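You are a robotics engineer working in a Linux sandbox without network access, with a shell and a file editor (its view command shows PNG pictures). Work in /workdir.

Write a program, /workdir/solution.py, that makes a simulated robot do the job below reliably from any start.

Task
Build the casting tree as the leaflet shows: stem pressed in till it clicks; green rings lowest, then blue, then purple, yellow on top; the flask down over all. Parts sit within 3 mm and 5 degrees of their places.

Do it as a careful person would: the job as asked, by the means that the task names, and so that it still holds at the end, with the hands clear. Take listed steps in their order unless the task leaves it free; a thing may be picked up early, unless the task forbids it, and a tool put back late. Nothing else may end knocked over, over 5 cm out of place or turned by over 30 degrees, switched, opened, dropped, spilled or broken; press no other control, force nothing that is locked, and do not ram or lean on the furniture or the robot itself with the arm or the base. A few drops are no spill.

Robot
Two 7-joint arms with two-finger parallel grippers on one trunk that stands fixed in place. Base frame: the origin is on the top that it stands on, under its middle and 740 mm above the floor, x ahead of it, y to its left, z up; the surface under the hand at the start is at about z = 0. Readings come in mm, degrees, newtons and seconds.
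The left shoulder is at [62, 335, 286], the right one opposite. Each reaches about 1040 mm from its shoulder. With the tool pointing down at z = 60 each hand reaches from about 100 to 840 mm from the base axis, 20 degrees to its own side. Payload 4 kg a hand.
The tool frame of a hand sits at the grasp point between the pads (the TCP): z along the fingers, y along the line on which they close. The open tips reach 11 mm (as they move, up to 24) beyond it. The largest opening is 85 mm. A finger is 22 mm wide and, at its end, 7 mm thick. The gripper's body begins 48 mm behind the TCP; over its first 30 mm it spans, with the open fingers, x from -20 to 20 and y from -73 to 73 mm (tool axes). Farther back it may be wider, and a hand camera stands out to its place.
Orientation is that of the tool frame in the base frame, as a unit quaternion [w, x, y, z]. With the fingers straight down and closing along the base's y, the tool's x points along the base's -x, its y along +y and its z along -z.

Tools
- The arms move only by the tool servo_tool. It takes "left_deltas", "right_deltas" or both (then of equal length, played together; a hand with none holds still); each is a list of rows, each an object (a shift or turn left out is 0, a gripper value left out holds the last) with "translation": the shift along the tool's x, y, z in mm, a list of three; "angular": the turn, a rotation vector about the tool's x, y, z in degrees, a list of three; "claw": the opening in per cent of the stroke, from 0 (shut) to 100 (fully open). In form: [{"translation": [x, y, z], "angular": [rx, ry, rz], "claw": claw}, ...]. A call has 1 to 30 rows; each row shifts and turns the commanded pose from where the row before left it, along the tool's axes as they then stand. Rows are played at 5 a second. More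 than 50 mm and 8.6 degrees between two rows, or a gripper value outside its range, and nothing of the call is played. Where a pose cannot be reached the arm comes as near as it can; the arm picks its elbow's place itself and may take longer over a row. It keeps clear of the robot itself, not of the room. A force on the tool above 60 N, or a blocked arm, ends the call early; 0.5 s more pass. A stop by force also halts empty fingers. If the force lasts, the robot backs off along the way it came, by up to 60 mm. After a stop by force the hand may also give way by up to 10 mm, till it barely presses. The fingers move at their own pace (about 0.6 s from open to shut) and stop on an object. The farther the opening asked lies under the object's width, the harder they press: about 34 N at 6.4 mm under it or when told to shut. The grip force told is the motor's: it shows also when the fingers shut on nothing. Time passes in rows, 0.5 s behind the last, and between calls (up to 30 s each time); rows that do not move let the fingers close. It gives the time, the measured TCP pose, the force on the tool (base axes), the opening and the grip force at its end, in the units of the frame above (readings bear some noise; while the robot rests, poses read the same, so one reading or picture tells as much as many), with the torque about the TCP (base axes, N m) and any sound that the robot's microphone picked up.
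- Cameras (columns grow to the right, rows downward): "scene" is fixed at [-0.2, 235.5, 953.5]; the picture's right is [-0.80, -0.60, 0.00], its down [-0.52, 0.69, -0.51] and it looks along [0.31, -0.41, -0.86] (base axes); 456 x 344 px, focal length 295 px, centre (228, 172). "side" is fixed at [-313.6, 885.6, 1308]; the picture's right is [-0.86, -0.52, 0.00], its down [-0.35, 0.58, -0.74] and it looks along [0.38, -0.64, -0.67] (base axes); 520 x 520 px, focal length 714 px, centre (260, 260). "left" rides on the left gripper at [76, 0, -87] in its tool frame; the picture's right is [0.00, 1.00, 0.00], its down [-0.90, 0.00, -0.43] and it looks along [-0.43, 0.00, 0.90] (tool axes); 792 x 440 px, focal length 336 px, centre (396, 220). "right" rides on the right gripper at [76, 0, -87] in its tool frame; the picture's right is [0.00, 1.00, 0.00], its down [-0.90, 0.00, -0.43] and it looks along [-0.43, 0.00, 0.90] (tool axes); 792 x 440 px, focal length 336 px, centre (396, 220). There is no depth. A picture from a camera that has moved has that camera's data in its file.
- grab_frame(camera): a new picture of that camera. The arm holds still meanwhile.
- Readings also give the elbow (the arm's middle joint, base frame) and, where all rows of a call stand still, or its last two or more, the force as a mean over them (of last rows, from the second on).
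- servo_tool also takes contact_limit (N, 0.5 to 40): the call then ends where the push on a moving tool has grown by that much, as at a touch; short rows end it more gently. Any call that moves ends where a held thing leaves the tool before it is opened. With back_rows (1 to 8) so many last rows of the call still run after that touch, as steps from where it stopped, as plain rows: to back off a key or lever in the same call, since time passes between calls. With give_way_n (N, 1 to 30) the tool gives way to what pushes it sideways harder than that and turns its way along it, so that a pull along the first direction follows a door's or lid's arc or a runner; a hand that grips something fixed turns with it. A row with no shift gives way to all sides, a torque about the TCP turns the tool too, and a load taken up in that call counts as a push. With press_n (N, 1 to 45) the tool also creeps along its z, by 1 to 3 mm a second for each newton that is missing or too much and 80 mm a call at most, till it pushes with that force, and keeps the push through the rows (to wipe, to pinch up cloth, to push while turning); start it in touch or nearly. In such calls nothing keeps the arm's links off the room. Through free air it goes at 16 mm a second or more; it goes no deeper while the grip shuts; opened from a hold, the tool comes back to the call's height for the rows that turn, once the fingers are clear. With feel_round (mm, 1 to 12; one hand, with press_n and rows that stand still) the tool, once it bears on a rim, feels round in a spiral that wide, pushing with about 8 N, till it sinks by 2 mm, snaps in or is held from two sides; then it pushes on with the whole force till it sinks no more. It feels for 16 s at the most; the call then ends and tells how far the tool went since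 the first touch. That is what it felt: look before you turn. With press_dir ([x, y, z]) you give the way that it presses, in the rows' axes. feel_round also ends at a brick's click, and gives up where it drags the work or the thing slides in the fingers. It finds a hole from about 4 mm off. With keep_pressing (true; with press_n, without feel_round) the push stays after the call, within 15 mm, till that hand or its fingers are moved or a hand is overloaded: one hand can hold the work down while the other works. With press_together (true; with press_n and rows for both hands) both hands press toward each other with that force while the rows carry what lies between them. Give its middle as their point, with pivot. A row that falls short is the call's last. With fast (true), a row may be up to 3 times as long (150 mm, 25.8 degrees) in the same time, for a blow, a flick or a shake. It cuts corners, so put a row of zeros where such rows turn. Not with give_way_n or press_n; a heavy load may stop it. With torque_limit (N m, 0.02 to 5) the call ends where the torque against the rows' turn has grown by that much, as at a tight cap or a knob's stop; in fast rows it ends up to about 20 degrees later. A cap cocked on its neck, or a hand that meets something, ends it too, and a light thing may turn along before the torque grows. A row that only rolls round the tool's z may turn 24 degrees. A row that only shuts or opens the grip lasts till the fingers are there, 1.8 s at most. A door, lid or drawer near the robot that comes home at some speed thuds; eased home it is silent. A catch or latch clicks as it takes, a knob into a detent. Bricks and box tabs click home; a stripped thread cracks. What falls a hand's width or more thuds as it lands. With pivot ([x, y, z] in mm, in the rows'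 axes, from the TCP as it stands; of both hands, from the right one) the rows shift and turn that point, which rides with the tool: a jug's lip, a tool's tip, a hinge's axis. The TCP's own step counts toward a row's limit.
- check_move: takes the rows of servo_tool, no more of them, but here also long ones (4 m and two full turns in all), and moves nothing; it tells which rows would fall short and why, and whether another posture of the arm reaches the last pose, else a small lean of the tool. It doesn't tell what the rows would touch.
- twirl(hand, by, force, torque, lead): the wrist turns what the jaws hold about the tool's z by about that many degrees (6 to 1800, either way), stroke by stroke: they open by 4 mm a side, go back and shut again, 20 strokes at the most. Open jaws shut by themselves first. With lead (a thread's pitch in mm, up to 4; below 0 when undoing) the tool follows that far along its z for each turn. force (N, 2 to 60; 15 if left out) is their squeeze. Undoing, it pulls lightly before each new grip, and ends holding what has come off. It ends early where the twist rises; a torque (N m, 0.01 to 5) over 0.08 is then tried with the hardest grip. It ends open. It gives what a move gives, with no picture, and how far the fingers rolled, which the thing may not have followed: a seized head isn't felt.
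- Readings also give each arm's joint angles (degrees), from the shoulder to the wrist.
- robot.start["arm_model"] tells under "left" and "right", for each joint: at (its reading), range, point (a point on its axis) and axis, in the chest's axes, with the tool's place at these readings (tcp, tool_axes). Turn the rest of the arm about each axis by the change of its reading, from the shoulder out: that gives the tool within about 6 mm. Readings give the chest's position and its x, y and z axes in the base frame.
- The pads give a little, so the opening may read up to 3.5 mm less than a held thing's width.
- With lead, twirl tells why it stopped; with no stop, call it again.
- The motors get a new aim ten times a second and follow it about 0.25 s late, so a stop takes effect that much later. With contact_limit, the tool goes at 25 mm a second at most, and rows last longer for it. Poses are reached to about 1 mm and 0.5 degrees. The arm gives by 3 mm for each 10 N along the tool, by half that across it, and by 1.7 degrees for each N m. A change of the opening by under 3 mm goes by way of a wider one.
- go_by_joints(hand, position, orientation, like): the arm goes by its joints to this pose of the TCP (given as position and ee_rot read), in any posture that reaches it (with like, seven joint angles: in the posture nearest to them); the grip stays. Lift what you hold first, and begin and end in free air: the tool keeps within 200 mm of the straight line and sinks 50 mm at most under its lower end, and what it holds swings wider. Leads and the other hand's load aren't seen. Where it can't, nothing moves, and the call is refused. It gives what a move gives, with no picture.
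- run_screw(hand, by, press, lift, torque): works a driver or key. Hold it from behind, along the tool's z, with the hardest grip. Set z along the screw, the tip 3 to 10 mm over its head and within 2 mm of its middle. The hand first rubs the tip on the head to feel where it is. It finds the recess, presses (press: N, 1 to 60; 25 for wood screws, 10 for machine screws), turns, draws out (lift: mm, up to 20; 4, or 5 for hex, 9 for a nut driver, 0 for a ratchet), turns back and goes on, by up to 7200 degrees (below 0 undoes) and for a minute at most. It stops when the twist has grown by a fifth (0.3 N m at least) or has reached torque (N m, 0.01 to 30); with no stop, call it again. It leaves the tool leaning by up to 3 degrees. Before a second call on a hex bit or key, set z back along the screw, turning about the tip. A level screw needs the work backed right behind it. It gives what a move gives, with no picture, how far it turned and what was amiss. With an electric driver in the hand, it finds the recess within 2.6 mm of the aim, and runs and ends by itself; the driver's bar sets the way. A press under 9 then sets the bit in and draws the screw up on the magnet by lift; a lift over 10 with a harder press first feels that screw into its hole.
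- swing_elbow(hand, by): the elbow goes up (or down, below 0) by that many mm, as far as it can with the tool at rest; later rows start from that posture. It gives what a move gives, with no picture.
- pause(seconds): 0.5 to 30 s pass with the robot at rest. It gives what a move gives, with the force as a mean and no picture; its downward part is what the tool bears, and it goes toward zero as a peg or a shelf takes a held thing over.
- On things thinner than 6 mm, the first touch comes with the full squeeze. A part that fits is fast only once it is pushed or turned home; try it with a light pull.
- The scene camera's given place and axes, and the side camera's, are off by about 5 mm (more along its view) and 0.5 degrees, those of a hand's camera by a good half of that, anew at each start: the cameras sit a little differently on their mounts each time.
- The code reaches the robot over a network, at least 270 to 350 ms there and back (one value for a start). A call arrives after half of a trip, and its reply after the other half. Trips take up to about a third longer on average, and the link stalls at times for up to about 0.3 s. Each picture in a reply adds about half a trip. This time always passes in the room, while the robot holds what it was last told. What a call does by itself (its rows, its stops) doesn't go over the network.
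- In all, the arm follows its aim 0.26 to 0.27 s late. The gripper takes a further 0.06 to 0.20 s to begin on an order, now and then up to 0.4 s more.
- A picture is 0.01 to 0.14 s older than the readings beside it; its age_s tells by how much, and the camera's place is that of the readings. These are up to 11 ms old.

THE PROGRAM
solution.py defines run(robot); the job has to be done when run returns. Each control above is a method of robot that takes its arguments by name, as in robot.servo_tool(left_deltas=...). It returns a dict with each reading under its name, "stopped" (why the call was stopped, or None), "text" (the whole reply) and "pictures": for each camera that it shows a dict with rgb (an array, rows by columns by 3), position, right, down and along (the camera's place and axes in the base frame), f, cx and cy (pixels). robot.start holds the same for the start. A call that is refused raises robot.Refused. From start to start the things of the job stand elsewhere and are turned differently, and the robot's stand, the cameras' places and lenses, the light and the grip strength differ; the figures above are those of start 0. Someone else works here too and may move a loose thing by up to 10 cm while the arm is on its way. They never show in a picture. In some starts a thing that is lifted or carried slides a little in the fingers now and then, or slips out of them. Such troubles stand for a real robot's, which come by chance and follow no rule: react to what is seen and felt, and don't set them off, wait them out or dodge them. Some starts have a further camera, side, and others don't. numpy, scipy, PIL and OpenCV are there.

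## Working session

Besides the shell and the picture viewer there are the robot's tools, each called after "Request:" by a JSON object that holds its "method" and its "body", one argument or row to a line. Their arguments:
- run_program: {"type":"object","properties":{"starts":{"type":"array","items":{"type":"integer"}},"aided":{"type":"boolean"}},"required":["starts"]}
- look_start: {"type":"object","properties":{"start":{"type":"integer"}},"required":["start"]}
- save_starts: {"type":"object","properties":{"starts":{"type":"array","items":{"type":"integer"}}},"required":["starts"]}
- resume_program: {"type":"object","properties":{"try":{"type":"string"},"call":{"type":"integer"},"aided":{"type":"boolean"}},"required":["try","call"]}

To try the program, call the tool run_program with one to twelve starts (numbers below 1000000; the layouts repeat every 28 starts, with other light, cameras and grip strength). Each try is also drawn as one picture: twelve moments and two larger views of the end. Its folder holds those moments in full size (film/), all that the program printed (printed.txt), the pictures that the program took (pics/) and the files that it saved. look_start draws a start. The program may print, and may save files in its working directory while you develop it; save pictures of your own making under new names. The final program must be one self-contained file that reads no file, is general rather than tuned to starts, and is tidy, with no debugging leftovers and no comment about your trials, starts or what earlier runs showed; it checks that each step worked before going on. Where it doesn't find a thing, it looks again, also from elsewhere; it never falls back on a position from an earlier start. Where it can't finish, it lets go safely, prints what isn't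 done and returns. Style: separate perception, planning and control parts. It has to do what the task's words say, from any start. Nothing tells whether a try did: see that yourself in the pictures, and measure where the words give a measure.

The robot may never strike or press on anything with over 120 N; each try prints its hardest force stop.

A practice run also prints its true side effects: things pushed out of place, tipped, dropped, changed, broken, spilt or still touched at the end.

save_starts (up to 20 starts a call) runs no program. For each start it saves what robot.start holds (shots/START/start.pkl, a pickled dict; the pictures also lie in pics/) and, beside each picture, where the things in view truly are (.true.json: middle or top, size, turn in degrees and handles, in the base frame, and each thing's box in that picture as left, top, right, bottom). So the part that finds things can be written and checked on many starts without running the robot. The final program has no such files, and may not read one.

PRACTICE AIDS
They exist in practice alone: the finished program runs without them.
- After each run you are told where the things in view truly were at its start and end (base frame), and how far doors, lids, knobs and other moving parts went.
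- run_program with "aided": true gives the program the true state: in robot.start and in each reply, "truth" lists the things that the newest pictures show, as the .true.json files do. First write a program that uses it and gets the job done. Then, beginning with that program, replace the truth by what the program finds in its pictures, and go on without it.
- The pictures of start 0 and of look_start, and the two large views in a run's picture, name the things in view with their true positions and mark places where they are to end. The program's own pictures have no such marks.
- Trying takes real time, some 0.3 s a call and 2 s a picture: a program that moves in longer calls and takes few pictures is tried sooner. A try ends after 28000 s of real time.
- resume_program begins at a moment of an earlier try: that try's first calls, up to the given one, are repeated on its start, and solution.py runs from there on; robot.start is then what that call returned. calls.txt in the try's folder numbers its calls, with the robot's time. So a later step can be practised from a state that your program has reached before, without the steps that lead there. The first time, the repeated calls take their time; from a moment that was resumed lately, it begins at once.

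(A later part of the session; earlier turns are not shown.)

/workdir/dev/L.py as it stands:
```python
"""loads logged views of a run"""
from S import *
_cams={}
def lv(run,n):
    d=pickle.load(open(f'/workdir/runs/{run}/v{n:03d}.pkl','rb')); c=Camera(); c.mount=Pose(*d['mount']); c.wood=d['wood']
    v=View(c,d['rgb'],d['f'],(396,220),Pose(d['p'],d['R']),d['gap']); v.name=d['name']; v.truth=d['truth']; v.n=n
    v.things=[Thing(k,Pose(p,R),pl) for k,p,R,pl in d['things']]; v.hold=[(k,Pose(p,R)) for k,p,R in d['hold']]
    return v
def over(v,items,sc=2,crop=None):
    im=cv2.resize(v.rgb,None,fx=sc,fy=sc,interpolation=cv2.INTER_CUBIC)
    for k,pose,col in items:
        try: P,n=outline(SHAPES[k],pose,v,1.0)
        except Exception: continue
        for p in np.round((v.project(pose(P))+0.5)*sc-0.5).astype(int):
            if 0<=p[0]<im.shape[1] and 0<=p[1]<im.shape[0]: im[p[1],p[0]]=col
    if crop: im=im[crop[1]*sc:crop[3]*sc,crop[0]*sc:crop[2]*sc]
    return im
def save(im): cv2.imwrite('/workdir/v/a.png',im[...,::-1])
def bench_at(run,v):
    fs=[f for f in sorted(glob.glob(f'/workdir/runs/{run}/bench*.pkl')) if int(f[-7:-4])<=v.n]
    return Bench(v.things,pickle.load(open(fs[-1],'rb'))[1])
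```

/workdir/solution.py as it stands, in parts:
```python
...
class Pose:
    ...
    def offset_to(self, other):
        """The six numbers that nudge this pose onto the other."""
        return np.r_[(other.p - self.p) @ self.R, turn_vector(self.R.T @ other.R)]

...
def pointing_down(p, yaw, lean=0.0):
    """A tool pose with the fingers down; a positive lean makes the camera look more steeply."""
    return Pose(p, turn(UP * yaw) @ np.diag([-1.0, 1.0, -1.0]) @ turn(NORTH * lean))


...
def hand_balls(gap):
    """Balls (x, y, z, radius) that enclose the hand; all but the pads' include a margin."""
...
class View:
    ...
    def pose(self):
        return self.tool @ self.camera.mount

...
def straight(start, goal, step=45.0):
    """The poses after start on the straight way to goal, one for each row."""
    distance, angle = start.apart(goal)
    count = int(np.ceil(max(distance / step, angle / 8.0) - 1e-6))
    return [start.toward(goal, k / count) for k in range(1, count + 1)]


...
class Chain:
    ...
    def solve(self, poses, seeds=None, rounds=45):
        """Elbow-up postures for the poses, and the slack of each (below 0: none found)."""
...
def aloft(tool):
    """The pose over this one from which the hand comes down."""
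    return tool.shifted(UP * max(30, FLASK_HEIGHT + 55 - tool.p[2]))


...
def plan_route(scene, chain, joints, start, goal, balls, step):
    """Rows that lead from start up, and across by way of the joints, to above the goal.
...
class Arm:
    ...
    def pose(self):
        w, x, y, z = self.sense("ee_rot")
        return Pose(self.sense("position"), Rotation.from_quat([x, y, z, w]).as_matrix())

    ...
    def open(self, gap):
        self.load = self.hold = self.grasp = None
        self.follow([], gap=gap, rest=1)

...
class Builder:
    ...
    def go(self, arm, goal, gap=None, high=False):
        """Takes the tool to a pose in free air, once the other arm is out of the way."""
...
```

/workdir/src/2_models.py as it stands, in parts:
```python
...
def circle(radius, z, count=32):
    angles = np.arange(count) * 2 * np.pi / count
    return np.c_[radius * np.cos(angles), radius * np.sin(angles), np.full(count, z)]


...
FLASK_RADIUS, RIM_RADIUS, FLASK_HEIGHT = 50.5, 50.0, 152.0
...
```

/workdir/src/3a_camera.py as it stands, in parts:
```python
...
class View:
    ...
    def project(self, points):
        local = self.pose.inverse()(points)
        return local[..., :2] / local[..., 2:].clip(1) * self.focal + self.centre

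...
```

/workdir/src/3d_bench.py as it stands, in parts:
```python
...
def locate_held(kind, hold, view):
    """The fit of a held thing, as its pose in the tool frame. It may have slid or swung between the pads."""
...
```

```bash
cd /workdir && for s in 0 3 6 7 18 23 1 4 5 13 14; do echo == $s; awk '/CHOOSE flask/{f=1} f' runs/018_start$s/log.txt | grep -B3 "push left" | grep "held\|push left" | sed -E 's/\[ *[0-9.]+ +[0-9]+\] +//; s/ d \[.*TRUE/ TRUE/; s/ yaw.*//' | paste - - | cut -c1-150; done; cd dev; export OMP_NUM_THREADS=1; cat > t36.py <<'E'
from L import *
ims=[]
for n in (109,110,111,112):
    v=lv('018_start6',n); r=locate_held('flask',v.hold[0][1],v); P=v.tool@r.pose
    im=over(v,[('flask',P,(0,255,0))],1)
    for p in v.project(P(circle(RIM_RADIUS,0,100))).round().astype(int):
        if 0<=p[0]<792 and 0<=p[1]<440: im[p[1],p[0]]=(255,0,255)
    ims.append(im)
save(np.vstack([np.hstack(ims[:2]),np.hstack(ims[2:])]))
E
python3 t36.py
```

```text
== 0
held 100 q0.65 gap3.7 TRUE d[-0.7 -0.8 -2.9]	push left -1.8 off [-0.2 -0.6 -1.8 -0.1 -0.1  0.1] F [ 0.2  0.5 -4.3]
== 3
held 93 q0.75 gap3.8 TRUE d[ 0.4 -0.4 -0. ]	push left 0.2 off [ 0.1 -0.4  0.2 -0.1 -0.   0.3] F [2.8 1.7 2. ]
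== 6
held 111 q0.70 gap3.7 TRUE d[-0.2 -0.5  4.2]	push left 4.5 off [ 0.8 -0.2  4.5 -0.   0.1 -0.2] F [-0.1  0.1 -3. ]
held 115 q0.68 gap3.7 TRUE d[-0.4 -0.4  2.8]	push left 12.3 off [ 0.4  0.  12.3  0.1  0.2 -0.2] F [ 0.5  0.6 -3.3]
held 119 q0.70 gap3.7 TRUE d[-0.9 -1.1  4.1]	push left 5.2 off [ 0.4  0.5  5.2  0.  -0.  -0.2] F [ 0.3 -0.4 -3.3]
held 144 q0.64 gap3.8 TRUE d[ 0.  -0.8  5. ]	push left 14.5 off [-1.   0.5 14.5 -0.1 -0.   0. ] F [ 2.2  0.3 -2.3]
held 148 q0.64 gap3.8 TRUE d[-1.  -1.   5.5]	push left 14.6 off [ 1.   0.4 14.6  0.   0.   0.3] F [ 0.1  1.3 -3.8]
held 152 q0.65 gap3.8 TRUE d[-0.2 -0.9  2.2]	push left 10.9 off [-0.4  0.6 10.9 -0.3 -0.   0.2] F [ 0.5  0.2 -3.6]
== 7
held 155 q0.70 gap4.0 TRUE d[ 0.5 -0.  -1.6]	push left -1.7 off [ 0.3 -0.9 -1.7  0.2 -0.1  0.2] F [ 0.  -0.4 -3.3]
== 18
held 95 q0.78 gap3.3 TRUE d[ 0.1  1.  -0. ]	push left 10.0 off [-0.7 -0.5 10.   0.2 -0.3  0. ] F [ 1.7  0.4 -2.3]
held 99 q0.76 gap3.3 TRUE d[0.5 1.  0.4]	push left 9.6 off [ 0.7 -0.1  9.6 -0.   0.1 -0.2] F [ 0.6  1.6 -2.5]
held 103 q0.75 gap3.3 TRUE d[0.8 1.1 0.5]	push left 9.4 off [ 0.2 -0.4  9.4  0.1 -0.1 -0.2] F [ 0.1  1.2 -3.7]
held 145 q0.81 gap3.4 TRUE d[-0.2  1.  -0.2]	push left -0.3 off [ 1.1  0.9 -0.3 -0.   0.1 -0.3] F [-0.4 -0.9  2.3]
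== 23
held 82 q0.78 gap3.4 TRUE d[0.9 0.2 1. ]	push left 10.4 off [-0.2 -0.7 10.4  0.3  0.   0.1] F [ 2.1  2.4 -2. ]
held 86 q0.79 gap3.0 TRUE d[0.6 0.1 0.9]	push left 10.8 off [-0.2 -0.2 10.8 -0.1  0.  -0.2] F [ 1.9  1.3 -1.6]
held 90 q0.78 gap3.0 TRUE d[ 0.9 -0.5  1. ]	push left 9.6 off [ 0.3  0.8  9.6  0.   0.1 -0.1] F [ 0.1  0.  -4.3]
held 115 q0.78 gap3.4 TRUE d[ 0.5 -0.6  0.8]	push left 9.5 off [-0.2  1.2  9.5 -0.2  0.2 -0.1] F [ 0.2  0.2 -3.9]
held 119 q0.77 gap3.4 TRUE d[ 0.9 -0.8  0.7]	push left 0.8 off [ 0.7 -0.7  0.8  0.   0.   0.1] F [0.2 0.8 1.4]
== 1
held 79 q0.63 gap4.0 TRUE d[ 0.2 -0.3 -0.4]	push left 7.9 off [-0.7 -1.1  7.9  0.1 -0.   0.2] F [ 0.3  0.5 -4.1]
held 83 q0.65 gap4.0 TRUE d[ 0.7 -0.1 -1.3]	push left -0.1 off [-1.  -0.6 -0.1  0.3 -0.  -0. ] F [ 0.3  0.5 -2.2]
== 4
held 105 q0.67 gap4.0 TRUE d[-0.5 -0.4  1.2]	push left 1.6 off [ 0.8  0.3  1.6  0.2 -0.1  0. ] F [ 0.   0.3 -2.6]
== 5
held 100 q0.66 gap3.5 TRUE d[-0.3  0.4  2. ]	push left 11.8 off [ 0.7  0.3 11.8  0.  -0.1 -0. ] F [-2.7  0.1 -1.4]
held 104 q0.65 gap3.5 TRUE d[-0.6  0.1  2. ]	push left 2.3 off [-0.1  0.3  2.3  0.1 -0.   0.1] F [ 0.2 -0.3 -3.3]
== 13
held 89 q0.65 gap4.0 TRUE d[-0.2 -0.6  0.1]	push left 0.5 off [ 0.2 -0.5  0.5  0.2  0.1  0.1] F [-0.1  0.  -2.8]
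== 14
held 99 q0.73 gap3.7 TRUE d[0.4 0.1 0.5]	push left 9.4 off [-0.5  0.5  9.4  0.1 -0.1 -0.1] F [ 1.7  1.1 -1.7]
held 103 q0.75 gap3.7 TRUE d[ 0.4 -0.3  0.5]	push left 8.9 off [ 0.6  0.3  8.9 -0.3  0.2  0.4] F [ 0.4  0.6 -3.2]
held 107 q0.74 gap3.7 TRUE d[ 0.5 -0.4  0.6]	push left 0.2 off [-0.1  0.1  0.2 -0.   0.1  0.2] F [ 0.2 -0.1  2. ]
```

View /workdir/v/a.png

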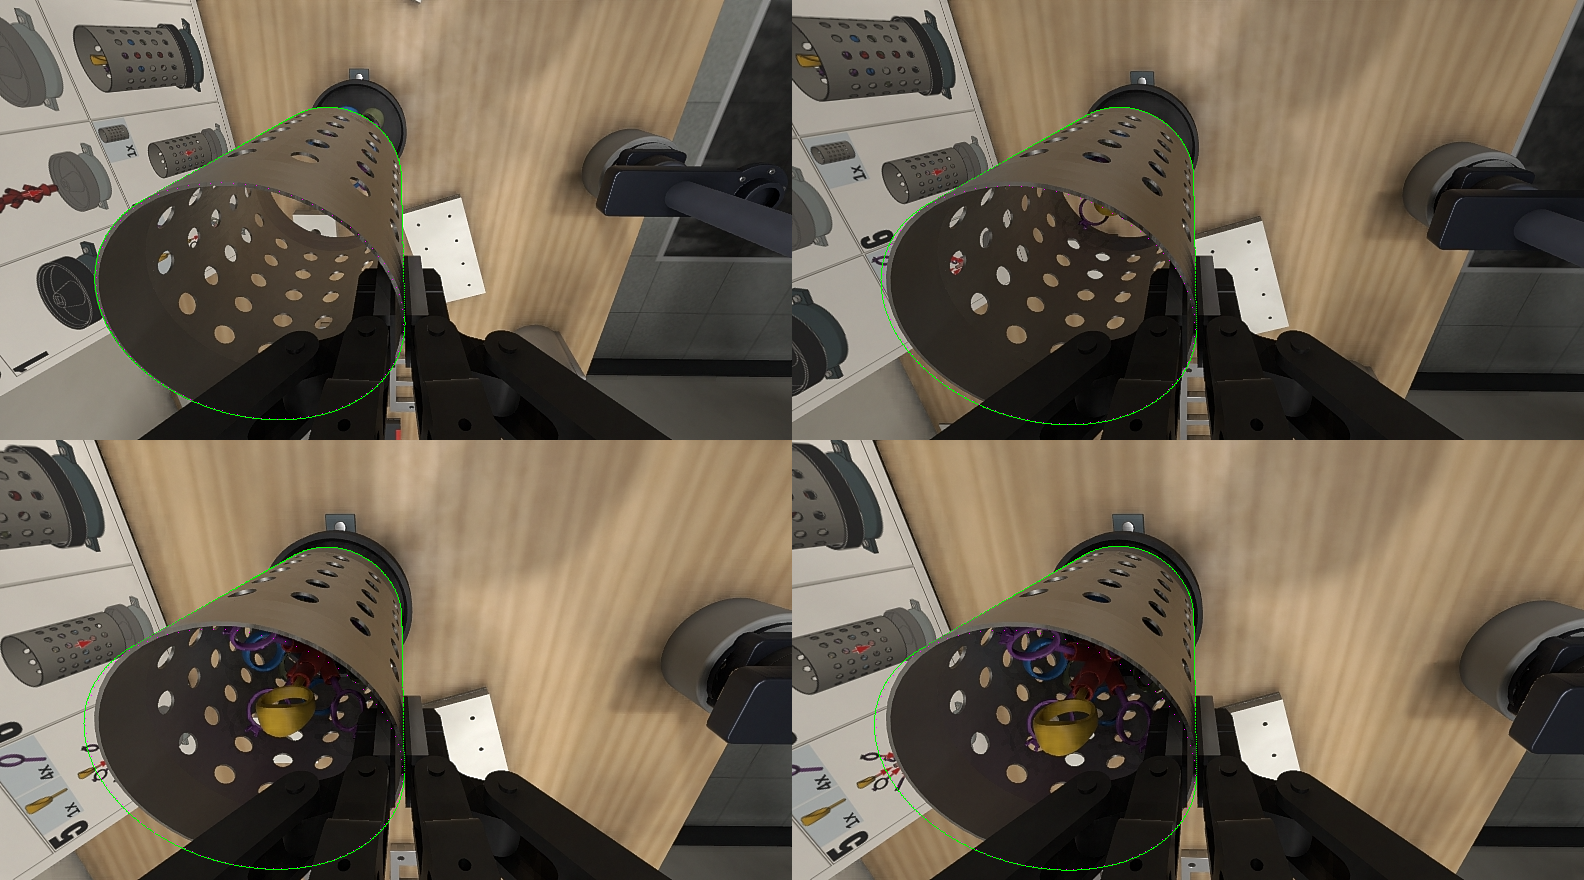

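```bash
cd /workdir && cat src/[0-9]*.py > solution.py && cat >> solution.py <<'E'

import pickle
def rows_of(aim, poses):
    track=[aim]+poses
    return [{"translation": s[:3].round(4).tolist(), "angular": s[3:].round(4).tolist()} for s in (a.offset_to(b) for a,b in zip(track,track[1:]))]
def run(robot):
    b=Builder(robot); R,L=b.arms; rng=np.random.default_rng(int(abs(L.pose.p[1])*10)); out=[]
    for arm in (L,R):
        b.go(arm,pointing_down([330,-50,300],-arm.side*90),31,True)
        other=R if arm is L else L
        n=0
        while n<170:
            goal=pointing_down([rng.uniform(20,300),rng.uniform(-340,0),rng.uniform(50,110)],rng.uniform(0,360),rng.uniform(-15,40))
            way=[goal,aloft(goal)]
            q,s=arm.chain.solve(way)
            if s.min()<0 or s.min()>45: continue
            rows=plan_route(None,arm.chain,arm.joints,arm.aim,aloft(goal),hand_balls(31),45)
            if rows is None: continue
            rows=rows[:-1]+straight(rows[-1],goal,45); k=int(np.ceil(len(rows)/28)); rows=rows[::-1][::k][::-1]
            try: r=robot.check_move(**{f'{arm.name}_deltas':rows_of(arm.aim,rows)})
            except robot.Refused as e: r={'text':'REFUSED '+str(e)}
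            out.append((arm.name,[(p.p,p.R) for p in rows],r['text'],other.joints,arm.joints)); n+=1
    pickle.dump((out,{k: v for k, v in robot.start.items() if k != 'pictures'}),open('chk.pkl','wb'))
E
```

```text
(no output)
```

Request:
{"method": "run_program", "body": {
  "starts": [9],
  "aided": true
}}

```text
start 9: the program ran to its end; ended at 251 s after 352 calls; force stops 0; side effects: none; picture: runs/019_start9/film.png
truly, at the start (base frame, mm): signet ring pattern middle [185.0, 197.0, 26.0], turned -74.0 degrees; signet ring pattern middle [191.0, 155.0, 26.0], turned -86.0 degrees; signet ring pattern middle [197.0, 114.0, 26.0], turned -78.0 degrees; signet ring pattern middle [203.0, 72.0, 26.0], turned -90.0 degrees; plain band pattern middle [230.0, 204.0, 25.0], turned -74.0 degrees; plain band pattern middle [236.0, 162.0, 25.0], turned -86.0 degrees; plain band pattern middle [243.0, 121.0, 25.0], turned -78.0 degrees; plain band pattern middle [249.0, 79.0, 25.0], turned -90.0 degrees; claw ring pattern middle [114.0, -99.0, 26.0], turned -94.0 degrees; claw ring pattern middle [106.0, -140.0, 26.0], turned -106.0 degrees; claw ring pattern middle [98.0, -182.0, 26.0], turned -98.0 degrees; claw ring pattern middle [90.0, -223.0, 26.0], turned -110.0 degrees; crest ring pattern middle [180.0, -19.0, 4.0], turned -83.0 degrees; casting flask middle [389.0, -244.0, 76.0], turned -152.0 degrees; wax stem middle [387.0, -96.0, 58.0], turned 28.0 degrees; casting tree leaflet middle [573.0, -50.0, 133.0], turned -90.0 degrees
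truly, at the end (base frame, mm): signet ring pattern middle [185.0, 197.0, 26.0], turned -74.0 degrees; signet ring pattern middle [191.0, 155.0, 26.0], turned -86.0 degrees; signet ring pattern middle [197.0, 114.0, 26.0], turned -78.0 degrees; signet ring pattern middle [203.0, 72.0, 26.0], turned -90.0 degrees; plain band pattern middle [230.0, 204.0, 25.0], turned -74.0 degrees; plain band pattern middle [236.0, 162.0, 25.0], turned -86.0 degrees; plain band pattern middle [243.0, 121.0, 25.0], turned -78.0 degrees; plain band pattern middle [249.0, 79.0, 25.0], turned -90.0 degrees; claw ring pattern middle [114.0, -99.0, 26.0], turned -94.0 degrees; claw ring pattern middle [106.0, -140.0, 26.0], turned -106.0 degrees; claw ring pattern middle [98.0, -182.0, 26.0], turned -98.0 degrees; claw ring pattern middle [90.0, -223.0, 26.0], turned -110.0 degrees; crest ring pattern middle [180.0, -19.0, 4.0], turned -83.0 degrees; casting flask middle [389.0, -244.0, 76.0], turned -152.0 degrees; wax stem middle [387.0, -96.0, 58.0], turned 28.0 degrees; casting tree leaflet middle [573.0, -50.0, 133.0], turned -90.0 degrees
```

```bash
cd /workdir; cat mk.sh; wc -l src/*; cat src/1_geometry.py src/2_models.py
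```

```text
#!/bin/bash
cd /workdir; cat src/[0-9]*.py > solution.py; [ "$1" = final ] || cat src/log.py >> solution.py; python3 -m py_compile solution.py && wc -l solution.py
  100 src/1_geometry.py
  160 src/2_models.py
  125 src/3a_camera.py
  124 src/3b_calib.py
  234 src/3c_fit.py
  147 src/3d_bench.py
   83 src/4a_kin.py
  273 src/4b_plan.py
  134 src/5_control.py
  391 src/6_job.py
   72 src/log.py
   22 src/t_survey.py
 1865 total
"""Builds the casting tree: stem, green, blue and purple rings, the yellow ring, then the flask.

Units are millimetres, degrees and newtons. The parts of this file: geometry, models of the things
and of the robot, perception, planning, control, and the job that uses them.
"""
import contextlib
import itertools
from collections import namedtuple
from functools import cached_property

import cv2
import numpy as np
from scipy import ndimage
from scipy.optimize import linear_sum_assignment
from scipy.spatial import cKDTree
from scipy.spatial.transform import Rotation


# ======================================================================================
# Geometry
# ======================================================================================

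EAST, NORTH, UP = np.eye(3)


def unit(v):
    v = np.asarray(v, float)
    return v / np.linalg.norm(v, axis=-1, keepdims=True)


def turn(vector):
    """Rotation matrix (or matrices) of a rotation vector in degrees."""
    return Rotation.from_rotvec(np.radians(vector)).as_matrix()


def turn_vector(matrix):
    return np.degrees(Rotation.from_matrix(matrix).as_rotvec())


def squared_up(matrix):
    """The rotation matrix nearest to a rounded one."""
    return Rotation.from_matrix(matrix).as_matrix()


def angle_between(a, b):
    return float(np.degrees(np.arccos(np.clip(unit(a) @ unit(b), -1, 1))))


def heading(direction):
    return float(np.degrees(np.arctan2(direction[1], direction[0])))


class Pose:
    """A rigid placement; calling it maps points from its own frame to the outer one."""

    def __init__(self, p=(0, 0, 0), R=np.eye(3)):
        self.p, self.R = np.array(p, float), np.array(R, float)

    def __call__(self, points):
        return np.asarray(points) @ self.R.T + self.p

    def __matmul__(self, other):
        return Pose(self(other.p), self.R @ other.R)

    @property
    def axis(self):
        return self.R[:, 2]

    def inverse(self):
        return Pose(-self.p @ self.R, self.R.T)

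    def shifted(self, step):
        """Moved by a step in the outer frame."""
        return Pose(self.p + step, self.R)

    def nudged(self, change):
        """Moved and turned by six numbers in its own frame."""
        return self @ Pose(change[:3], turn(change[3:]))

    def offset_to(self, other):
        """The six numbers that nudge this pose onto the other."""
        return np.r_[(other.p - self.p) @ self.R, turn_vector(self.R.T @ other.R)]

    def apart(self, other):
        offset = self.offset_to(other)
        return np.linalg.norm(offset[:3]), np.linalg.norm(offset[3:])

    def toward(self, other, share):
        return self.nudged(self.offset_to(other) * share)


def spun(yaw, p=(0, 0, 0)):
    return Pose(p, turn(UP * yaw))


def pointing_down(p, yaw, lean=0.0):
    """A tool pose with the fingers down; a positive lean makes the camera look more steeply."""
    return Pose(p, turn(UP * yaw) @ np.diag([-1.0, 1.0, -1.0]) @ turn(NORTH * lean))


# ======================================================================================
# Models of the things and of the robot
# ======================================================================================

class Shape:
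    """A union of convex pieces, each spanned by two cross-sections of equally many points."""

    def __init__(self, pieces, spacing=1.6):
        self.pieces = pieces
        self.corners = np.concatenate(pieces)
        skin = []
        for piece in pieces:
            a, b = np.split(piece, 2)
            steps = int(np.linalg.norm(b - a, axis=1).max() / spacing) + 2
            skin.append(np.linspace(a, b, steps).reshape(-1, 3))
        skin = np.concatenate(skin)
        self.skin = skin[np.unique(np.round(skin / spacing), axis=0, return_index=True)[1]]
        self.middle = self.skin.mean(0)
        self.radius = np.linalg.norm(self.skin - self.middle, axis=1).max()


def circle(radius, z, count=32):
    angles = np.arange(count) * 2 * np.pi / count
    return np.c_[radius * np.cos(angles), radius * np.sin(angles), np.full(count, z)]


def cone(z0, r0, z1, r1, count=32):
    return np.r_[circle(r0, z0, count), circle(r1, z1, count)]


def box(xs, ys, zs):
    return np.array([[x, y, z] for z in zs for x in xs for y in ys], float)


# A ring's frame: origin in the middle of the band, the peg along -z, the finger hole along y.
RING_BORE, RING_TOP, PEG_TIP = 9.5, 13.5, 31.0
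RACK_TOP = 15.0
RACKED_HEIGHT = 35.0
LYING = {"green": (85.5, 4.3), "blue": (90.0, 3.4), "purple": (88.0, 3.0), "yellow": (83.4, 5.5)}  # tilt, height


def ring_shape(thick, wide, bevel, swell=(1, 1), head=None):
    """thick and wide give the band at the peg and at the top; swell says how late it grows."""
    angles = np.linspace(0, 2 * np.pi, 33)
    height = (1 + np.cos(angles)) / 2
    outer = RING_BORE + thick[0] + (thick[1] - thick[0]) * height ** swell[0]
    half = (wide[0] + (wide[1] - wide[0]) * height ** swell[1]) / 2
    inner = np.full_like(outer, RING_BORE)
    r = np.stack([inner, inner + bevel, outer - bevel, outer] * 2, 1)
    y = np.stack([half - bevel, half, half, half - bevel], 1)
    y = np.c_[y, -y]
    sections = np.stack([r * np.sin(angles)[:, None], y, np.minimum(r * np.cos(angles)[:, None], RING_TOP)], -1)
    pieces = [np.r_[a, b] for a, b in zip(sections, sections[1:])]
    pieces.append(cone(0.25 - PEG_TIP, 1.88, 0.3 - outer[16], 1.88, 16))
    if head:
        pieces.append(cone(outer[0] - 0.5, head[0], head[2], head[1], 16))
    return Shape(pieces)


# The stem's frame: origin in the middle of the grip on its top tube, x along a side of its foot.
STEM_FOOT = -109.5
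STEM_TOP = 6.4
SOCKET_LEAN = 41.0
SOCKET_DEPTH = 11.0
TIERS = {"green": (-69.2, 45), "blue": (-42.3, 0), "purple": (-15.3, 45)}


def socket_mouths(colour):
    """Poses of the mouths for one colour in the stem's frame: z out of the hole, x level."""
    if colour == "yellow":
        return [Pose(UP * STEM_TOP)]
    height, first = TIERS[colour]
    mouth = Pose([0, -15.85, height], turn(EAST * SOCKET_LEAN))
    return [spun(first + yaw) @ mouth for yaw in (0, 90, 180, 270)]


def stem_shape():
    profile = [(-93.4, 11.7), (-85.3, 6.45), (-12.0, 6.45), (-6.2, 4.9)]
    pieces = [cone(*a, *b) for a, b in zip(profile, profile[1:])]
    pieces += [cone(-6.2, 4.54, STEM_TOP, 4.54), box((-4.9, 4.9), (-4.9, 4.9), (STEM_FOOT, -93.4))]
    pieces += [mouth(cone(-17, 4.5, 0, 4.5, 24)) for tier in TIERS for mouth in socket_mouths(tier)]
    return Shape(pieces, 2.4)


# The base's frame: origin on the table under its middle, the two tabs along y.
BASE_FLOOR, BASE_LIP, BASE_RADIUS = 34.0, 46.0, 58.0
STEM_SEAT = 38.0 - STEM_FOOT
STEM_HOLE_DEPTH = 16.0

# The flask's frame: origin in the middle of its upper rim.
FLASK_RADIUS, RIM_RADIUS, FLASK_HEIGHT = 50.5, 50.0, 152.0

RINGS = ("green", "blue", "purple", "yellow")
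ORDER = ("stem", *RINGS, "flask")
COUNTS = {"base": 1, "stem": 1, "green": 4, "blue": 4, "purple": 4, "yellow": 1, "flask": 1}
SHAPES = {
    "green": ring_shape((1.7, 4.8), (5.1, 10.65), 1.04, (4.55, 4.55)),
    "blue": ring_shape((1.9, 1.75), (6.8, 6.9), 0.53),
    "purple": ring_shape((1.5, 1.65), (3.6, 3.6), 0.25, head=(2.53, 3.43, 13.6)),
    "yellow": ring_shape((1.98, 4.94), (5.76, 12.6), 0.9, (4.57, 4.78)),
    "stem": stem_shape(),
    "base": Shape([cone(26.5, BASE_RADIUS, BASE_LIP, BASE_RADIUS, 96), cone(0, 50, 26.5, 50, 96),
                   cone(BASE_FLOOR, 51.6, BASE_LIP, 54, 96), cone(BASE_FLOOR, 51, BASE_FLOOR, 21, 96),
                   cone(BASE_FLOOR, 21, 54, 12.3)]
                  + [box((-12, 12), (y, y + 4), (0, 4)) for y in (-68, -64, -60, -56, 52, 56, 60, 64)], 3),
    "flask": Shape([cone(-FLASK_HEIGHT, FLASK_RADIUS, 0, FLASK_RADIUS, 96)], 3),
}

# The hand, in the tool frame.
CAMERA_MOUNT = Pose([76, 0, -87], np.c_[NORTH, unit([-0.9032, 0, -0.4292]), unit([-0.4292, 0, 0.9032])])
STROKE = 85.0
PAD_HALF_WIDTH = 11.0
HAND_CORE = np.array([[0, 0, 0, 25], [81, 0, -105, 30]] + [[0, 0, z, 46] for z in (-80, -140, -200, -255)], float)

# The rest of the robot: the arms' links, and the mast between the arms that carries the scene camera.
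LINK_RADIUS, MAST_RADIUS = 52.0, 28.0
MAST = np.array([[0.0, 0, 0], [-190, -25, 900]])


def fingertip(gap):
    """How far the fingers reach beyond the tool's origin at this opening."""
    return 24.3 - 13.0 * ((gap / 2 - 4) / 38.7) ** 2


def pad_shape(gap):
    """The two pads with their rounded corners."""
    tip, arc = fingertip(gap), np.radians(np.linspace(0, 90, 5))
    face = [(side * (5.94 + 5.06 * np.cos(a)), tip - 5.06 + 5.06 * np.sin(a)) for side in (1, -1) for a in arc]
    face += [(PAD_HALF_WIDTH, tip - 37.5), (-PAD_HALF_WIDTH, tip - 37.5)]
    return Shape([np.array([[x, side * y, z] for y in (gap / 2, gap / 2 + 6.44) for x, z in face])
                  for side in (1, -1)], 20)


def finger_blocks(gap):
    """Convex blocks that enclose the fingers, for masking them in pictures."""
    half, tip = gap / 2, fingertip(gap)
    finger = [box((-11, 11), (half, half + 7), (tip - 38, tip)),
              box((-9, 9), (half, half + 14), (tip - 44, tip - 5)),
              np.r_[box((-18, 18), (half + 1, half + 32), (tip - 56, tip - 41)),
                    box((-19, 19), (half / 3, 75), (-66, -64))]]
    return finger + [block * [1, -1, 1] for block in finger]


def hand_balls(gap):
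    """Balls (x, y, z, radius) that enclose the hand; all but the pads' include a margin."""
    half, tip = gap / 2, fingertip(gap)
    finger = [(x, half + 3.3, tip - back, 3.6) for x in (-7.4, 0, 7.4) for back in (3.6, 10, 17, 24, 32)]
    finger += [(x, half + 8, tip - back, 5.5) for x in (-4, 4) for back in (11, 20, 29, 37)]
    finger += [(x, half + out, tip - 48, 10) for x in (-6, 6) for out in (10, 22)]
    for share in (0.3, 0.65, 1.0):
        z = tip - 48 - share * (38 + gap / 12)
        finger += [(x, half + 22 + share * (29 - 0.66 * half), z, 13) for x in (-7, 7)]
        finger += [(x, half + 10 + share * (2 - half), z, 12) for x in (-10, 10)]
    body = [(0, y, -78, 24) for y in (-26, 0, 26)] + [(0, 0, z, 44) for z in (-125, -160, -200, -240, -280)]
    body += [(x, y, -108, 14) for x, y, _ in circle(28, 0, 8)]
    body += [(-45, y, z, 17) for y in (-9, 9) for z in (-91, -112)]
    body += [(81, 0, -99, 25), (55, 0, -116, 14)] + [(62, y, -153, 26) for y in (-28, 0, 28)]
    return np.array(finger + [(x, -y, z, r) for x, y, z, r in finger] + body, float)
```

```bash
cd /workdir; cat src/4a_kin.py src/4b_plan.py
```

```text
# ======================================================================================
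# Planning
# ======================================================================================

def straight(start, goal, step=45.0):
    """The poses after start on the straight way to goal, one for each row."""
    distance, angle = start.apart(goal)
    count = int(np.ceil(max(distance / step, angle / 8.0) - 1e-6))
    return [start.toward(goal, k / count) for k in range(1, count + 1)]


def distances(points, a, b):
    """From each point to the segment between a and b."""
    share = np.clip((points - a) @ (b - a) / ((b - a) @ (b - a)), 0, 1)
    return np.linalg.norm(points - a - share[..., None] * (b - a), axis=-1)


class Chain:
    """Kinematics of one arm, for many postures at once. Posts are the robot's parts that it must keep off."""

    def __init__(self, model, chest):
        self.zero, self.limits = np.array(model["at"]), np.array(model["range"])
        self.points, self.axes = np.array(model["point"]) + chest, unit(model["axis"])
        self.tool = Pose(np.add(model["tcp"], chest), squared_up(np.transpose(model["tool_axes"])))
        self.skews = np.array([np.cross(np.eye(3), axis) for axis in self.axes])
        self.posts = [(*MAST, MAST_RADIUS), self.links(self.zero)[0]]

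    def forward(self, joints):
        """Tool positions and axes, and each joint's place and axis."""
        angles = np.radians(np.atleast_2d(joints) - self.zero)[..., None, None]
        R, t = np.tile(np.eye(3), (len(angles), 1, 1)), np.zeros((len(angles), 3))
        places, axes = [], []
        for j, skew in enumerate(self.skews):
            places.append(R @ self.points[j] + t)
            axes.append(R @ self.axes[j])
            R = R @ (np.eye(3) + np.sin(angles[:, j]) * skew + (1 - np.cos(angles[:, j])) * (skew @ skew))
            t = places[-1] - R @ self.points[j]
        return R @ self.tool.p + t, R @ self.tool.R, np.stack(places, 1), np.stack(axes, 1)

    def poses(self, joints):
        return [Pose(p, R) for p, R in zip(*self.forward(joints)[:2])]

    def links(self, joints):
        """The column, upper arm, forearm and hand in one posture, each as two ends and a radius."""
        at, _, places, _ = self.forward(joints)
        ends = [places[0, 0] * [1, 1, 0], *places[0, 1::2], at[0]]
        return [(a, b, LINK_RADIUS) for a, b in zip(ends, ends[1:])]

    def solve(self, poses, seeds=None, rounds=45):
        """Elbow-up postures for the poses, and the slack of each (below 0: none found)."""
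        p, R = np.array([pose.p for pose in poses]), np.array([pose.R for pose in poses])
        if seeds is None:
            reach = p - 300 * R[:, :, 2] - self.points[1]
            seeds = np.tile([0.0, 25, 0, 95, 0, 60, 0], (len(p), 1))
            seeds[:, 0] = np.degrees(np.arctan2(reach[:, 1], reach[:, 0])) * self.axes[0, 2]
        q = np.array(np.broadcast_to(seeds, (len(p), 7)), float)
        for k in range(rounds):
            at, axes_now, places, axes = self.forward(q)
            error = np.c_[(p - at) / 300, Rotation.from_matrix(R @ axes_now.transpose(0, 2, 1)).as_rotvec()]
            Jt = np.concatenate([np.cross(axes, at[:, None] - places) / 300, axes], 2)
            J = Jt.transpose(0, 2, 1)
            inverse = Jt @ np.linalg.inv(J @ Jt + 1e-3 * np.eye(6))
            step = (inverse @ error[..., None])[..., 0]
            if k < rounds - 5:
                wish = np.cross(axes, places[:, 3:4] - places)[..., 2] / 400 * (np.arange(7) < 3)
                wish += (np.clip(q, self.limits[:, 0] + 25, self.limits[:, 1] - 25) - q) / 40
                step += 0.3 * (wish - (inverse @ (J @ wish[..., None]))[..., 0])
            q += np.degrees(step * np.minimum(1, 0.5 / np.abs(step).max(1, keepdims=True).clip(1e-9)))
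            q[:, ::2] = (q[:, ::2] + 180) % 360 - 180
        at, axes_now, _, _ = self.forward(q)
        reached = (np.linalg.norm(p - at, axis=1) < 1) & (np.linalg.norm(R - axes_now, axis=(1, 2)) < 0.02)
        return q, np.where(reached, self.slack(q), -1.0)

    def slack(self, joints):
        """How many degrees each posture stays from the joints' limits and, at 2 mm a degree, from the posts."""
        at, R, places, _ = self.forward(joints)
        forearm = np.linspace(places[:, 3], places[:, 5], 6, axis=1)
        points = np.concatenate([forearm, at[:, None] + HAND_CORE[:, :3] @ R.transpose(0, 2, 1)], 1)
        radii = np.r_[np.full(6, LINK_RADIUS), HAND_CORE[:, 3]]
        room = np.min([distances(points, a, b) - radii - radius for a, b, radius in self.posts], (0, 2))
        return np.minimum(np.minimum(joints - self.limits[:, 0], self.limits[:, 1] - joints).min(-1), room / 2)


def tool_centres(poses, balls):
    return np.array([pose(balls[:, :3]) for pose in poses])


def load_balls(kind, hold):
    """Balls on a held thing, in the tool frame."""
    skin = SHAPES[kind].skin
    size = SHAPES[kind].radius / 6
    points = skin[np.unique(np.round(skin / size), axis=0, return_index=True)[1]]
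    return np.c_[hold(points), np.full(len(points), size / 3)]


class Scene:
    """The obstacles, apart from one thing that is being handled."""

    def __init__(self, bench, handled=None):
        self.heights = bench.heights
        ground, lowest = bench_grid(CELL), ndimage.minimum_filter(bench.heights, 3)
        clouds = [ground[(lowest < z) & (z < self.heights)] + UP * z for z in np.arange(3, CEILING, 6)]
        clouds.append((ground + UP * self.heights[..., None])[self.heights > 0])
        points = np.concatenate(clouds + [thing.skin for thing in bench.things
                                          if thing is not handled and thing.place != "held"])
        self.floor, self.spot = 0.0, np.zeros(3)
        if handled is not None and handled.lying and handled.place == "loose":
            self.floor, self.spot = handled.skin[:, 2].min(), handled.pose.p
            points = points[(np.linalg.norm(points - self.spot, axis=1) > 45) | (points[:, 2] > self.floor + 3)]
        self.points = cKDTree(points)

    def clearance(self, poses, balls, most=16.0):
        """The least room around the balls at each tool pose. Fingertips may come close to what they pick from."""
        centres, radii = tool_centres(poses, balls), balls[:, 3]
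        room = np.empty(centres.shape[:2])
        for group in (radii < 8, (radii >= 8) & (radii < 20), radii >= 20):
            reach = most + radii[group].max(initial=0)
            room[:, group] = self.points.query(centres[:, group], distance_upper_bound=reach)[0] - radii[group]
        cells = np.round((centres[..., :2] - BENCH[0]) / CELL).astype(int).clip(0, np.array(self.heights.shape) - 1)
        room[centres[..., 2] < self.heights[cells[..., 0], cells[..., 1]] - 3] = -9
        floor = np.where(np.linalg.norm(centres - self.spot, axis=-1) < 45, self.floor, 0)
        room = np.minimum(room, (centres[..., 2] - radii - floor) * np.where(radii < 4, 6, 1) + (radii < 4) * 6)
        return room.min(1).clip(None, most)

    def room_along(self, ways, balls):
        """The least clearance on each of several equally long lists of poses."""
        room = np.full(len(ways), 16.0)
        for stage in zip(*ways):
            open_ = np.flatnonzero(room > LEAST_ROOM)
            if len(open_):
                room[open_] = np.minimum(room[open_], self.clearance([stage[i] for i in open_], balls))
        return room

    def lets_pass(self, corners, balls):
        """Whether a way has ample room, or near its ends as much as they have themselves."""
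        ends = [corners[0], corners[-1]]
        poses = [row for a, b in zip(corners, corners[1:]) for row in straight(a, b, 12)] or ends
        free = np.array([min(np.linalg.norm((pose.p - end.p)[:2]) + 3 * pose.apart(end)[1] for end in ends)
                         for pose in poses])
        least = min(self.clearance(ends, balls).min(), 2.0) - 1
        return np.all(self.clearance(poses, balls, 25) >= np.minimum(least + 0.4 * free, 22))


LEAST_ROOM = 0.8
HANGING = turn(unit([1, 1, 0]) * 180)
WIDTHS = {"stem": 9.5, "green": 22.8, "blue": 22.7, "purple": 22.2, "yellow": 23.6, "flask": 3.7}
OPENINGS = {"stem": 24.0, "green": 31.0, "blue": 31.0, "purple": 31.0, "yellow": 31.0, "flask": 20.0}
STANDOFFS = {"stem": 34.0, "green": 30.0, "blue": 30.0, "purple": 30.0, "yellow": 30.0, "flask": 172.0}
HOVER = 45.0
REACH_AHEAD = 600.0

Grip = namedtuple("Grip", "pose hold cost")
Plan = namedtuple("Plan", "arm grip target cost")


def alike(kind, pose):
    """The poses in which a thing looks and fits the same."""
    return [pose @ spun(yaw) for yaw in range(0, 360, {"stem": 90, "flask": 15}.get(kind, 180))]


def backed(tool, distance):
    return tool.shifted(-distance * tool.axis)


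def aloft(tool):
    """The pose over this one from which the hand comes down."""
    return tool.shifted(UP * max(30, FLASK_HEIGHT + 55 - tool.p[2]))


def grips(thing):
    """Ways to hold a thing: one of its alike poses, that pose in the tool frame, and what speaks against it."""
    if thing.lying:
        return lying_grips(thing)
    if thing.kind == "flask":
        holds = [(Pose([0, side * (FLASK_RADIUS - 1), -depth], HANGING), cost)
                 for side in (1, -1) for depth, cost in ((4, 0), (-3, 0.5))]
    elif thing.kind == "stem":
        holds = [(Pose([0, 0, 17.5], turn(NORTH * lean) @ HANGING @ turn(UP * yaw)), abs(lean) / 15)
                 for lean in (0, 15, -12, 30, 45) for yaw in (0, 22.5, 45, 67.5)]
    else:
        holds = [(Pose([x, 0, z], turn(NORTH * lean) @ HANGING), ((lean - 22) / 22) ** 2 + abs(x) / 8 + (z - 17) / 5)
                 for lean in (2, 12, 22, 32, 42, 55, 70) for x, z in ((0, 17), (0, 19), (4, 18.5), (-4, 18.5))]
    return [Grip(pose, hold, cost) for pose in alike(thing.kind, thing.pose) for hold, cost in holds]


def lying_grips(thing):
    """The pads take a lying thing with their lowest corners, which stay just off its support."""
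    found, height = [], thing.pose.p[2] - thing.skin[:, 2].min()
    sides = [(0, lean) for lean in (48, 38, 28, 15, 0, -15, -30)] + [(180, lean) for lean in (-15, 0, 15, 30)]
    twists = (0, 16, -16, 32, -32) if thing.kind in RINGS else (0,)
    for (flip, lean), twist, list_ in itertools.product(sides, twists, (0, 6, -6) if thing.kind in RINGS else (0,)):
        R = pointing_down(np.zeros(3), heading(thing.pose.axis) + flip + twist, lean).R @ turn(EAST * list_)
        down = -R[2]
        corner = np.array([6 * np.clip(4 * down[0], -1, 1), 0, 18.8])
        spot = corner + unit(down * [1, 0, 1]) * max(0, 5.8 + 21 * abs(down[1]) - height)
        cost = flip / 180 + abs(twist) / 12 + abs(list_) / 3
        found.append(Grip(thing.pose, Pose(spot, R.T @ thing.pose.R), cost))
    return found


def way_out(thing):
    """The step that takes a thing clear of where it stands."""
    return UP * 30 if thing.lying or thing.kind not in RINGS else thing.pose.axis * 24


def pick_way(thing, grip):
    tool = grip.pose @ grip.hold.inverse()
    hover = backed(tool, HOVER)
    lifted = tool.shifted(way_out(thing))
    return [tool, backed(tool, 10), backed(tool, 25), hover, tool.toward(lifted, 0.5), lifted, aloft(hover)]


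def place_way(kind, hold, target):
    tool = target @ hold.inverse()
    before = tool.shifted(approach(kind, target))
    return [tool, backed(tool, 10), backed(tool, 25), backed(tool, HOVER), tool.toward(before, 0.5), before,
            aloft(before)]


def approach(kind, target):
    """The step from a target out to where the way in begins."""
    return (target.axis if target.axis[2] > 0.55 else UP) * STANDOFFS[kind]


def way_costs(scene, ways, kind, arms):
    """For each arm and way, what speaks against it: little room or slack, a leaning tool, earlier failures."""
    costs = np.full((len(arms), len(ways)), np.inf)
    leans = np.array([angle_between(way[0].axis, -UP) for way in ways])
    chosen = np.flatnonzero(leans < 96)
    room = scene.room_along([ways[i] for i in chosen], hand_balls(OPENINGS[kind]))
    chosen, room = chosen[room > LEAST_ROOM], room[room > LEAST_ROOM]
    for row, arm in zip(costs, arms if len(chosen) else []):
        joints, slack = arm.chain.solve([ways[i][0] for i in chosen])
        for stage in (3, -1):
            others, more = arm.chain.solve([ways[i][stage] for i in chosen], joints, 14)
            slack = np.minimum(slack, np.where(np.abs(others - joints).max(1) < 120, more, -1))
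        aside = np.array([max(0, -arm.side * ways[i][0].p[1] - 100) for i in chosen])
        failed = np.array([sum(much_the_same(ways[i][3], pose) for pose in arm.failures) for i in chosen])
        cost = 7 / room + 10 / slack.clip(1) + (leans[chosen] / 45) ** 2 + aside / 150 + 4 * failed
        row[chosen] = np.where(slack > 3, cost, np.inf)
    return costs


def much_the_same(a, b):
    return np.linalg.norm((a.p - b.p)[:2]) < 40 and a.apart(b)[1] < 14


def plan_transfer(bench, thing, targets, arms, options=None):
    """The best plan for moving a thing to any of the targets, if there is one."""
    return min(filter(None, plan_each(bench, thing, targets, arms, options)), key=lambda plan: plan.cost, default=None)


def plan_next(bench, things, targets, arms):
    """Shares out the targets among the things, and returns the easiest of these moves as (thing, plan)."""
    plans = [plan_each(bench, thing, targets, arms) for thing in things]
    costs = np.array([[min(plan.cost, 29) if plan else 30 for plan in row] for row in plans])
    i, j = min(zip(*linear_sum_assignment(costs)), key=lambda pair: costs[pair])
    return (things[i], plans[i][j]) if plans[i][j] else None


def plan_each(bench, thing, targets, arms, options=None):
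    """For each target (pose, cost), the best arm and grip (of the options, if given) for moving a thing there."""
    if not targets:
        return []
    scene, options = Scene(bench, thing), options or grips(thing)
    if thing.place == "held":
        first = np.zeros((len(arms), len(options)))
    else:
        first = way_costs(scene, [pick_way(thing, grip) for grip in options], thing.kind, arms)
        first += [grip.cost for grip in options]
        first += [[0.0 if arm.busy else 0.5] for arm in arms]
    keys = [np.r_[grip.hold.p, grip.hold.R.ravel()].round(2).tobytes() for grip in options]
    ranked = [i for i in np.argsort(first.min(0)) if np.isfinite(first[:, i].min())]
    holds = dict(list({keys[i]: options[i].hold for i in ranked}.items())[:max(12, 150 // len(targets))])
    if not holds:
        return [None] * len(targets)
    plans = []
    for target, cost in targets:
        ends = [(key, pose) for key in holds for pose in alike(thing.kind, target)]
        second = way_costs(scene, [place_way(thing.kind, holds[key], pose) for key, pose in ends], thing.kind, arms)
        same = np.array(keys, object)[:, None] == np.array([key for key, _ in ends], object)
        total = np.where(same, first[:, :, None] + second[:, None] + cost, np.inf)
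        a, g, e = np.unravel_index(total.argmin(), total.shape)
        plans.append(Plan(arms[a], options[g], ends[e][1], total[a, g, e]) if np.isfinite(total.min()) else None)
    return plans


def plan_route(scene, chain, joints, start, goal, balls, step):
    """Rows that lead from start up, and across by way of the joints, to above the goal.

    Loose things may have been moved, so all but short ways pass higher than the tallest of them stands.
    """
    final, slack = chain.solve([goal])
    hanging = max(pose.p[2] - (pose(balls[:, :3])[:, 2] - balls[:, 3]).min() for pose in (start, goal))
    lowest = hanging + (FLASK_HEIGHT + 15 if scene else CEILING + 20)
    distance, angle = start.apart(goal)
    heights = ([0] if scene and distance + 3 * angle < 70 else []) + [lowest + 40 * k for k in (0, 1, 2, 3, 4, -1)]
    for height in heights if slack[0] > 0 else ():
        (first, joints_a), (last, joints_b) = rise(chain, start, joints, height), rise(chain, goal, final[0], height)
        ahead = max(REACH_AHEAD, foremost(first, balls), foremost(last, balls))
        dense = [pose.shifted(-EAST * max(0, foremost(pose, balls) - ahead))
                 for pose in chain.poses(np.linspace(joints_a, joints_b, 150))]
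        corners = [start, first]
        for pose, after in zip(dense[1:], dense[2:]):
            distance, angle = corners[-1].apart(after)
            if distance > step or angle > 7.5:
                corners.append(pose)
        corners.append(last)
        if scene is None or scene.lets_pass(corners + [goal], balls):
            return [row for a, b in zip(corners, corners[1:]) for row in straight(a, b, step + 2)]
    return None


def rise(chain, pose, joints, height):
    """The pose lifted as near to the height as the arm gets, and the posture there."""
    poses = [pose.shifted(UP * lift) for lift in np.linspace(max(0, height - pose.p[2]), 0, 8)]
    postures, slack = chain.solve(poses, joints, 25)
    best = np.argmax(np.r_[slack[:-1] > 2, True])
    return poses[best], postures[best]


def foremost(pose, balls):
    return (pose(balls[:, :3])[:, 0] + balls[:, 3]).max()


def homes(bench, kind):
    """The targets, still empty, where things of this kind belong."""
    base, stem = bench.one("base").pose, bench.one("stem")
    tree = stem.pose if stem and stem.place == "built" else base @ Pose(UP * STEM_SEAT)
    if kind in RINGS:
        poses = [tree @ mouth @ Pose(UP * (PEG_TIP - SOCKET_DEPTH)) for mouth in socket_mouths(kind)]
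    elif kind == "flask":
        poses = [Pose(np.r_[tree(SHAPES["stem"].middle)[:2], BASE_FLOOR + FLASK_HEIGHT])]
    else:
        poses = [tree]
    if kind == "yellow":
        poses = [min((poses[0] @ spun(yaw) for yaw in (0, 90)), key=lambda pose: abs(pose.R[:, 0] @ base.R[:, 1]))]
    taken = [thing.pose.p for thing in bench.all(kind) if thing.place in ("built", "askew")]
    return [(pose, 0.0) for pose in poses if all(np.linalg.norm(pose.p - other) > 12 for other in taken)]


def resting_places(bench, thing, arms):
    """Targets on the bench for putting a thing by. A ring may stand aslant on its peg and sink down flat."""
    spots = free_spots(bench, thing)
    if thing.kind not in RINGS:
        return [(Pose(spot + UP * (FLASK_HEIGHT if thing.kind == "flask" else -STEM_FOOT)), rank / 2)
                for rank, spot in enumerate(spots)]
    (tilt, height), targets = LYING[thing.kind], []
    for spot, yaw in itertools.product(spots[:3], range(0, 360, 90)):
        there = Thing(thing.kind, spun(yaw, spot + UP * height) @ Pose(R=turn(EAST * tilt)))
        plain = [grip for grip in lying_grips(there) if grip.cost == 0]
        plan = plan_transfer(bench.without(thing), there, homes(bench, thing.kind), arms, plain)
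        for raised in (0, 20, 40):
            pose = (there.pose @ Pose(-UP * PEG_TIP, turn(-EAST * raised)) @ Pose(UP * PEG_TIP)).shifted(UP * 3)
            targets.append((pose, raised / 15 + (plan.cost if plan else 40)))
    return targets
```

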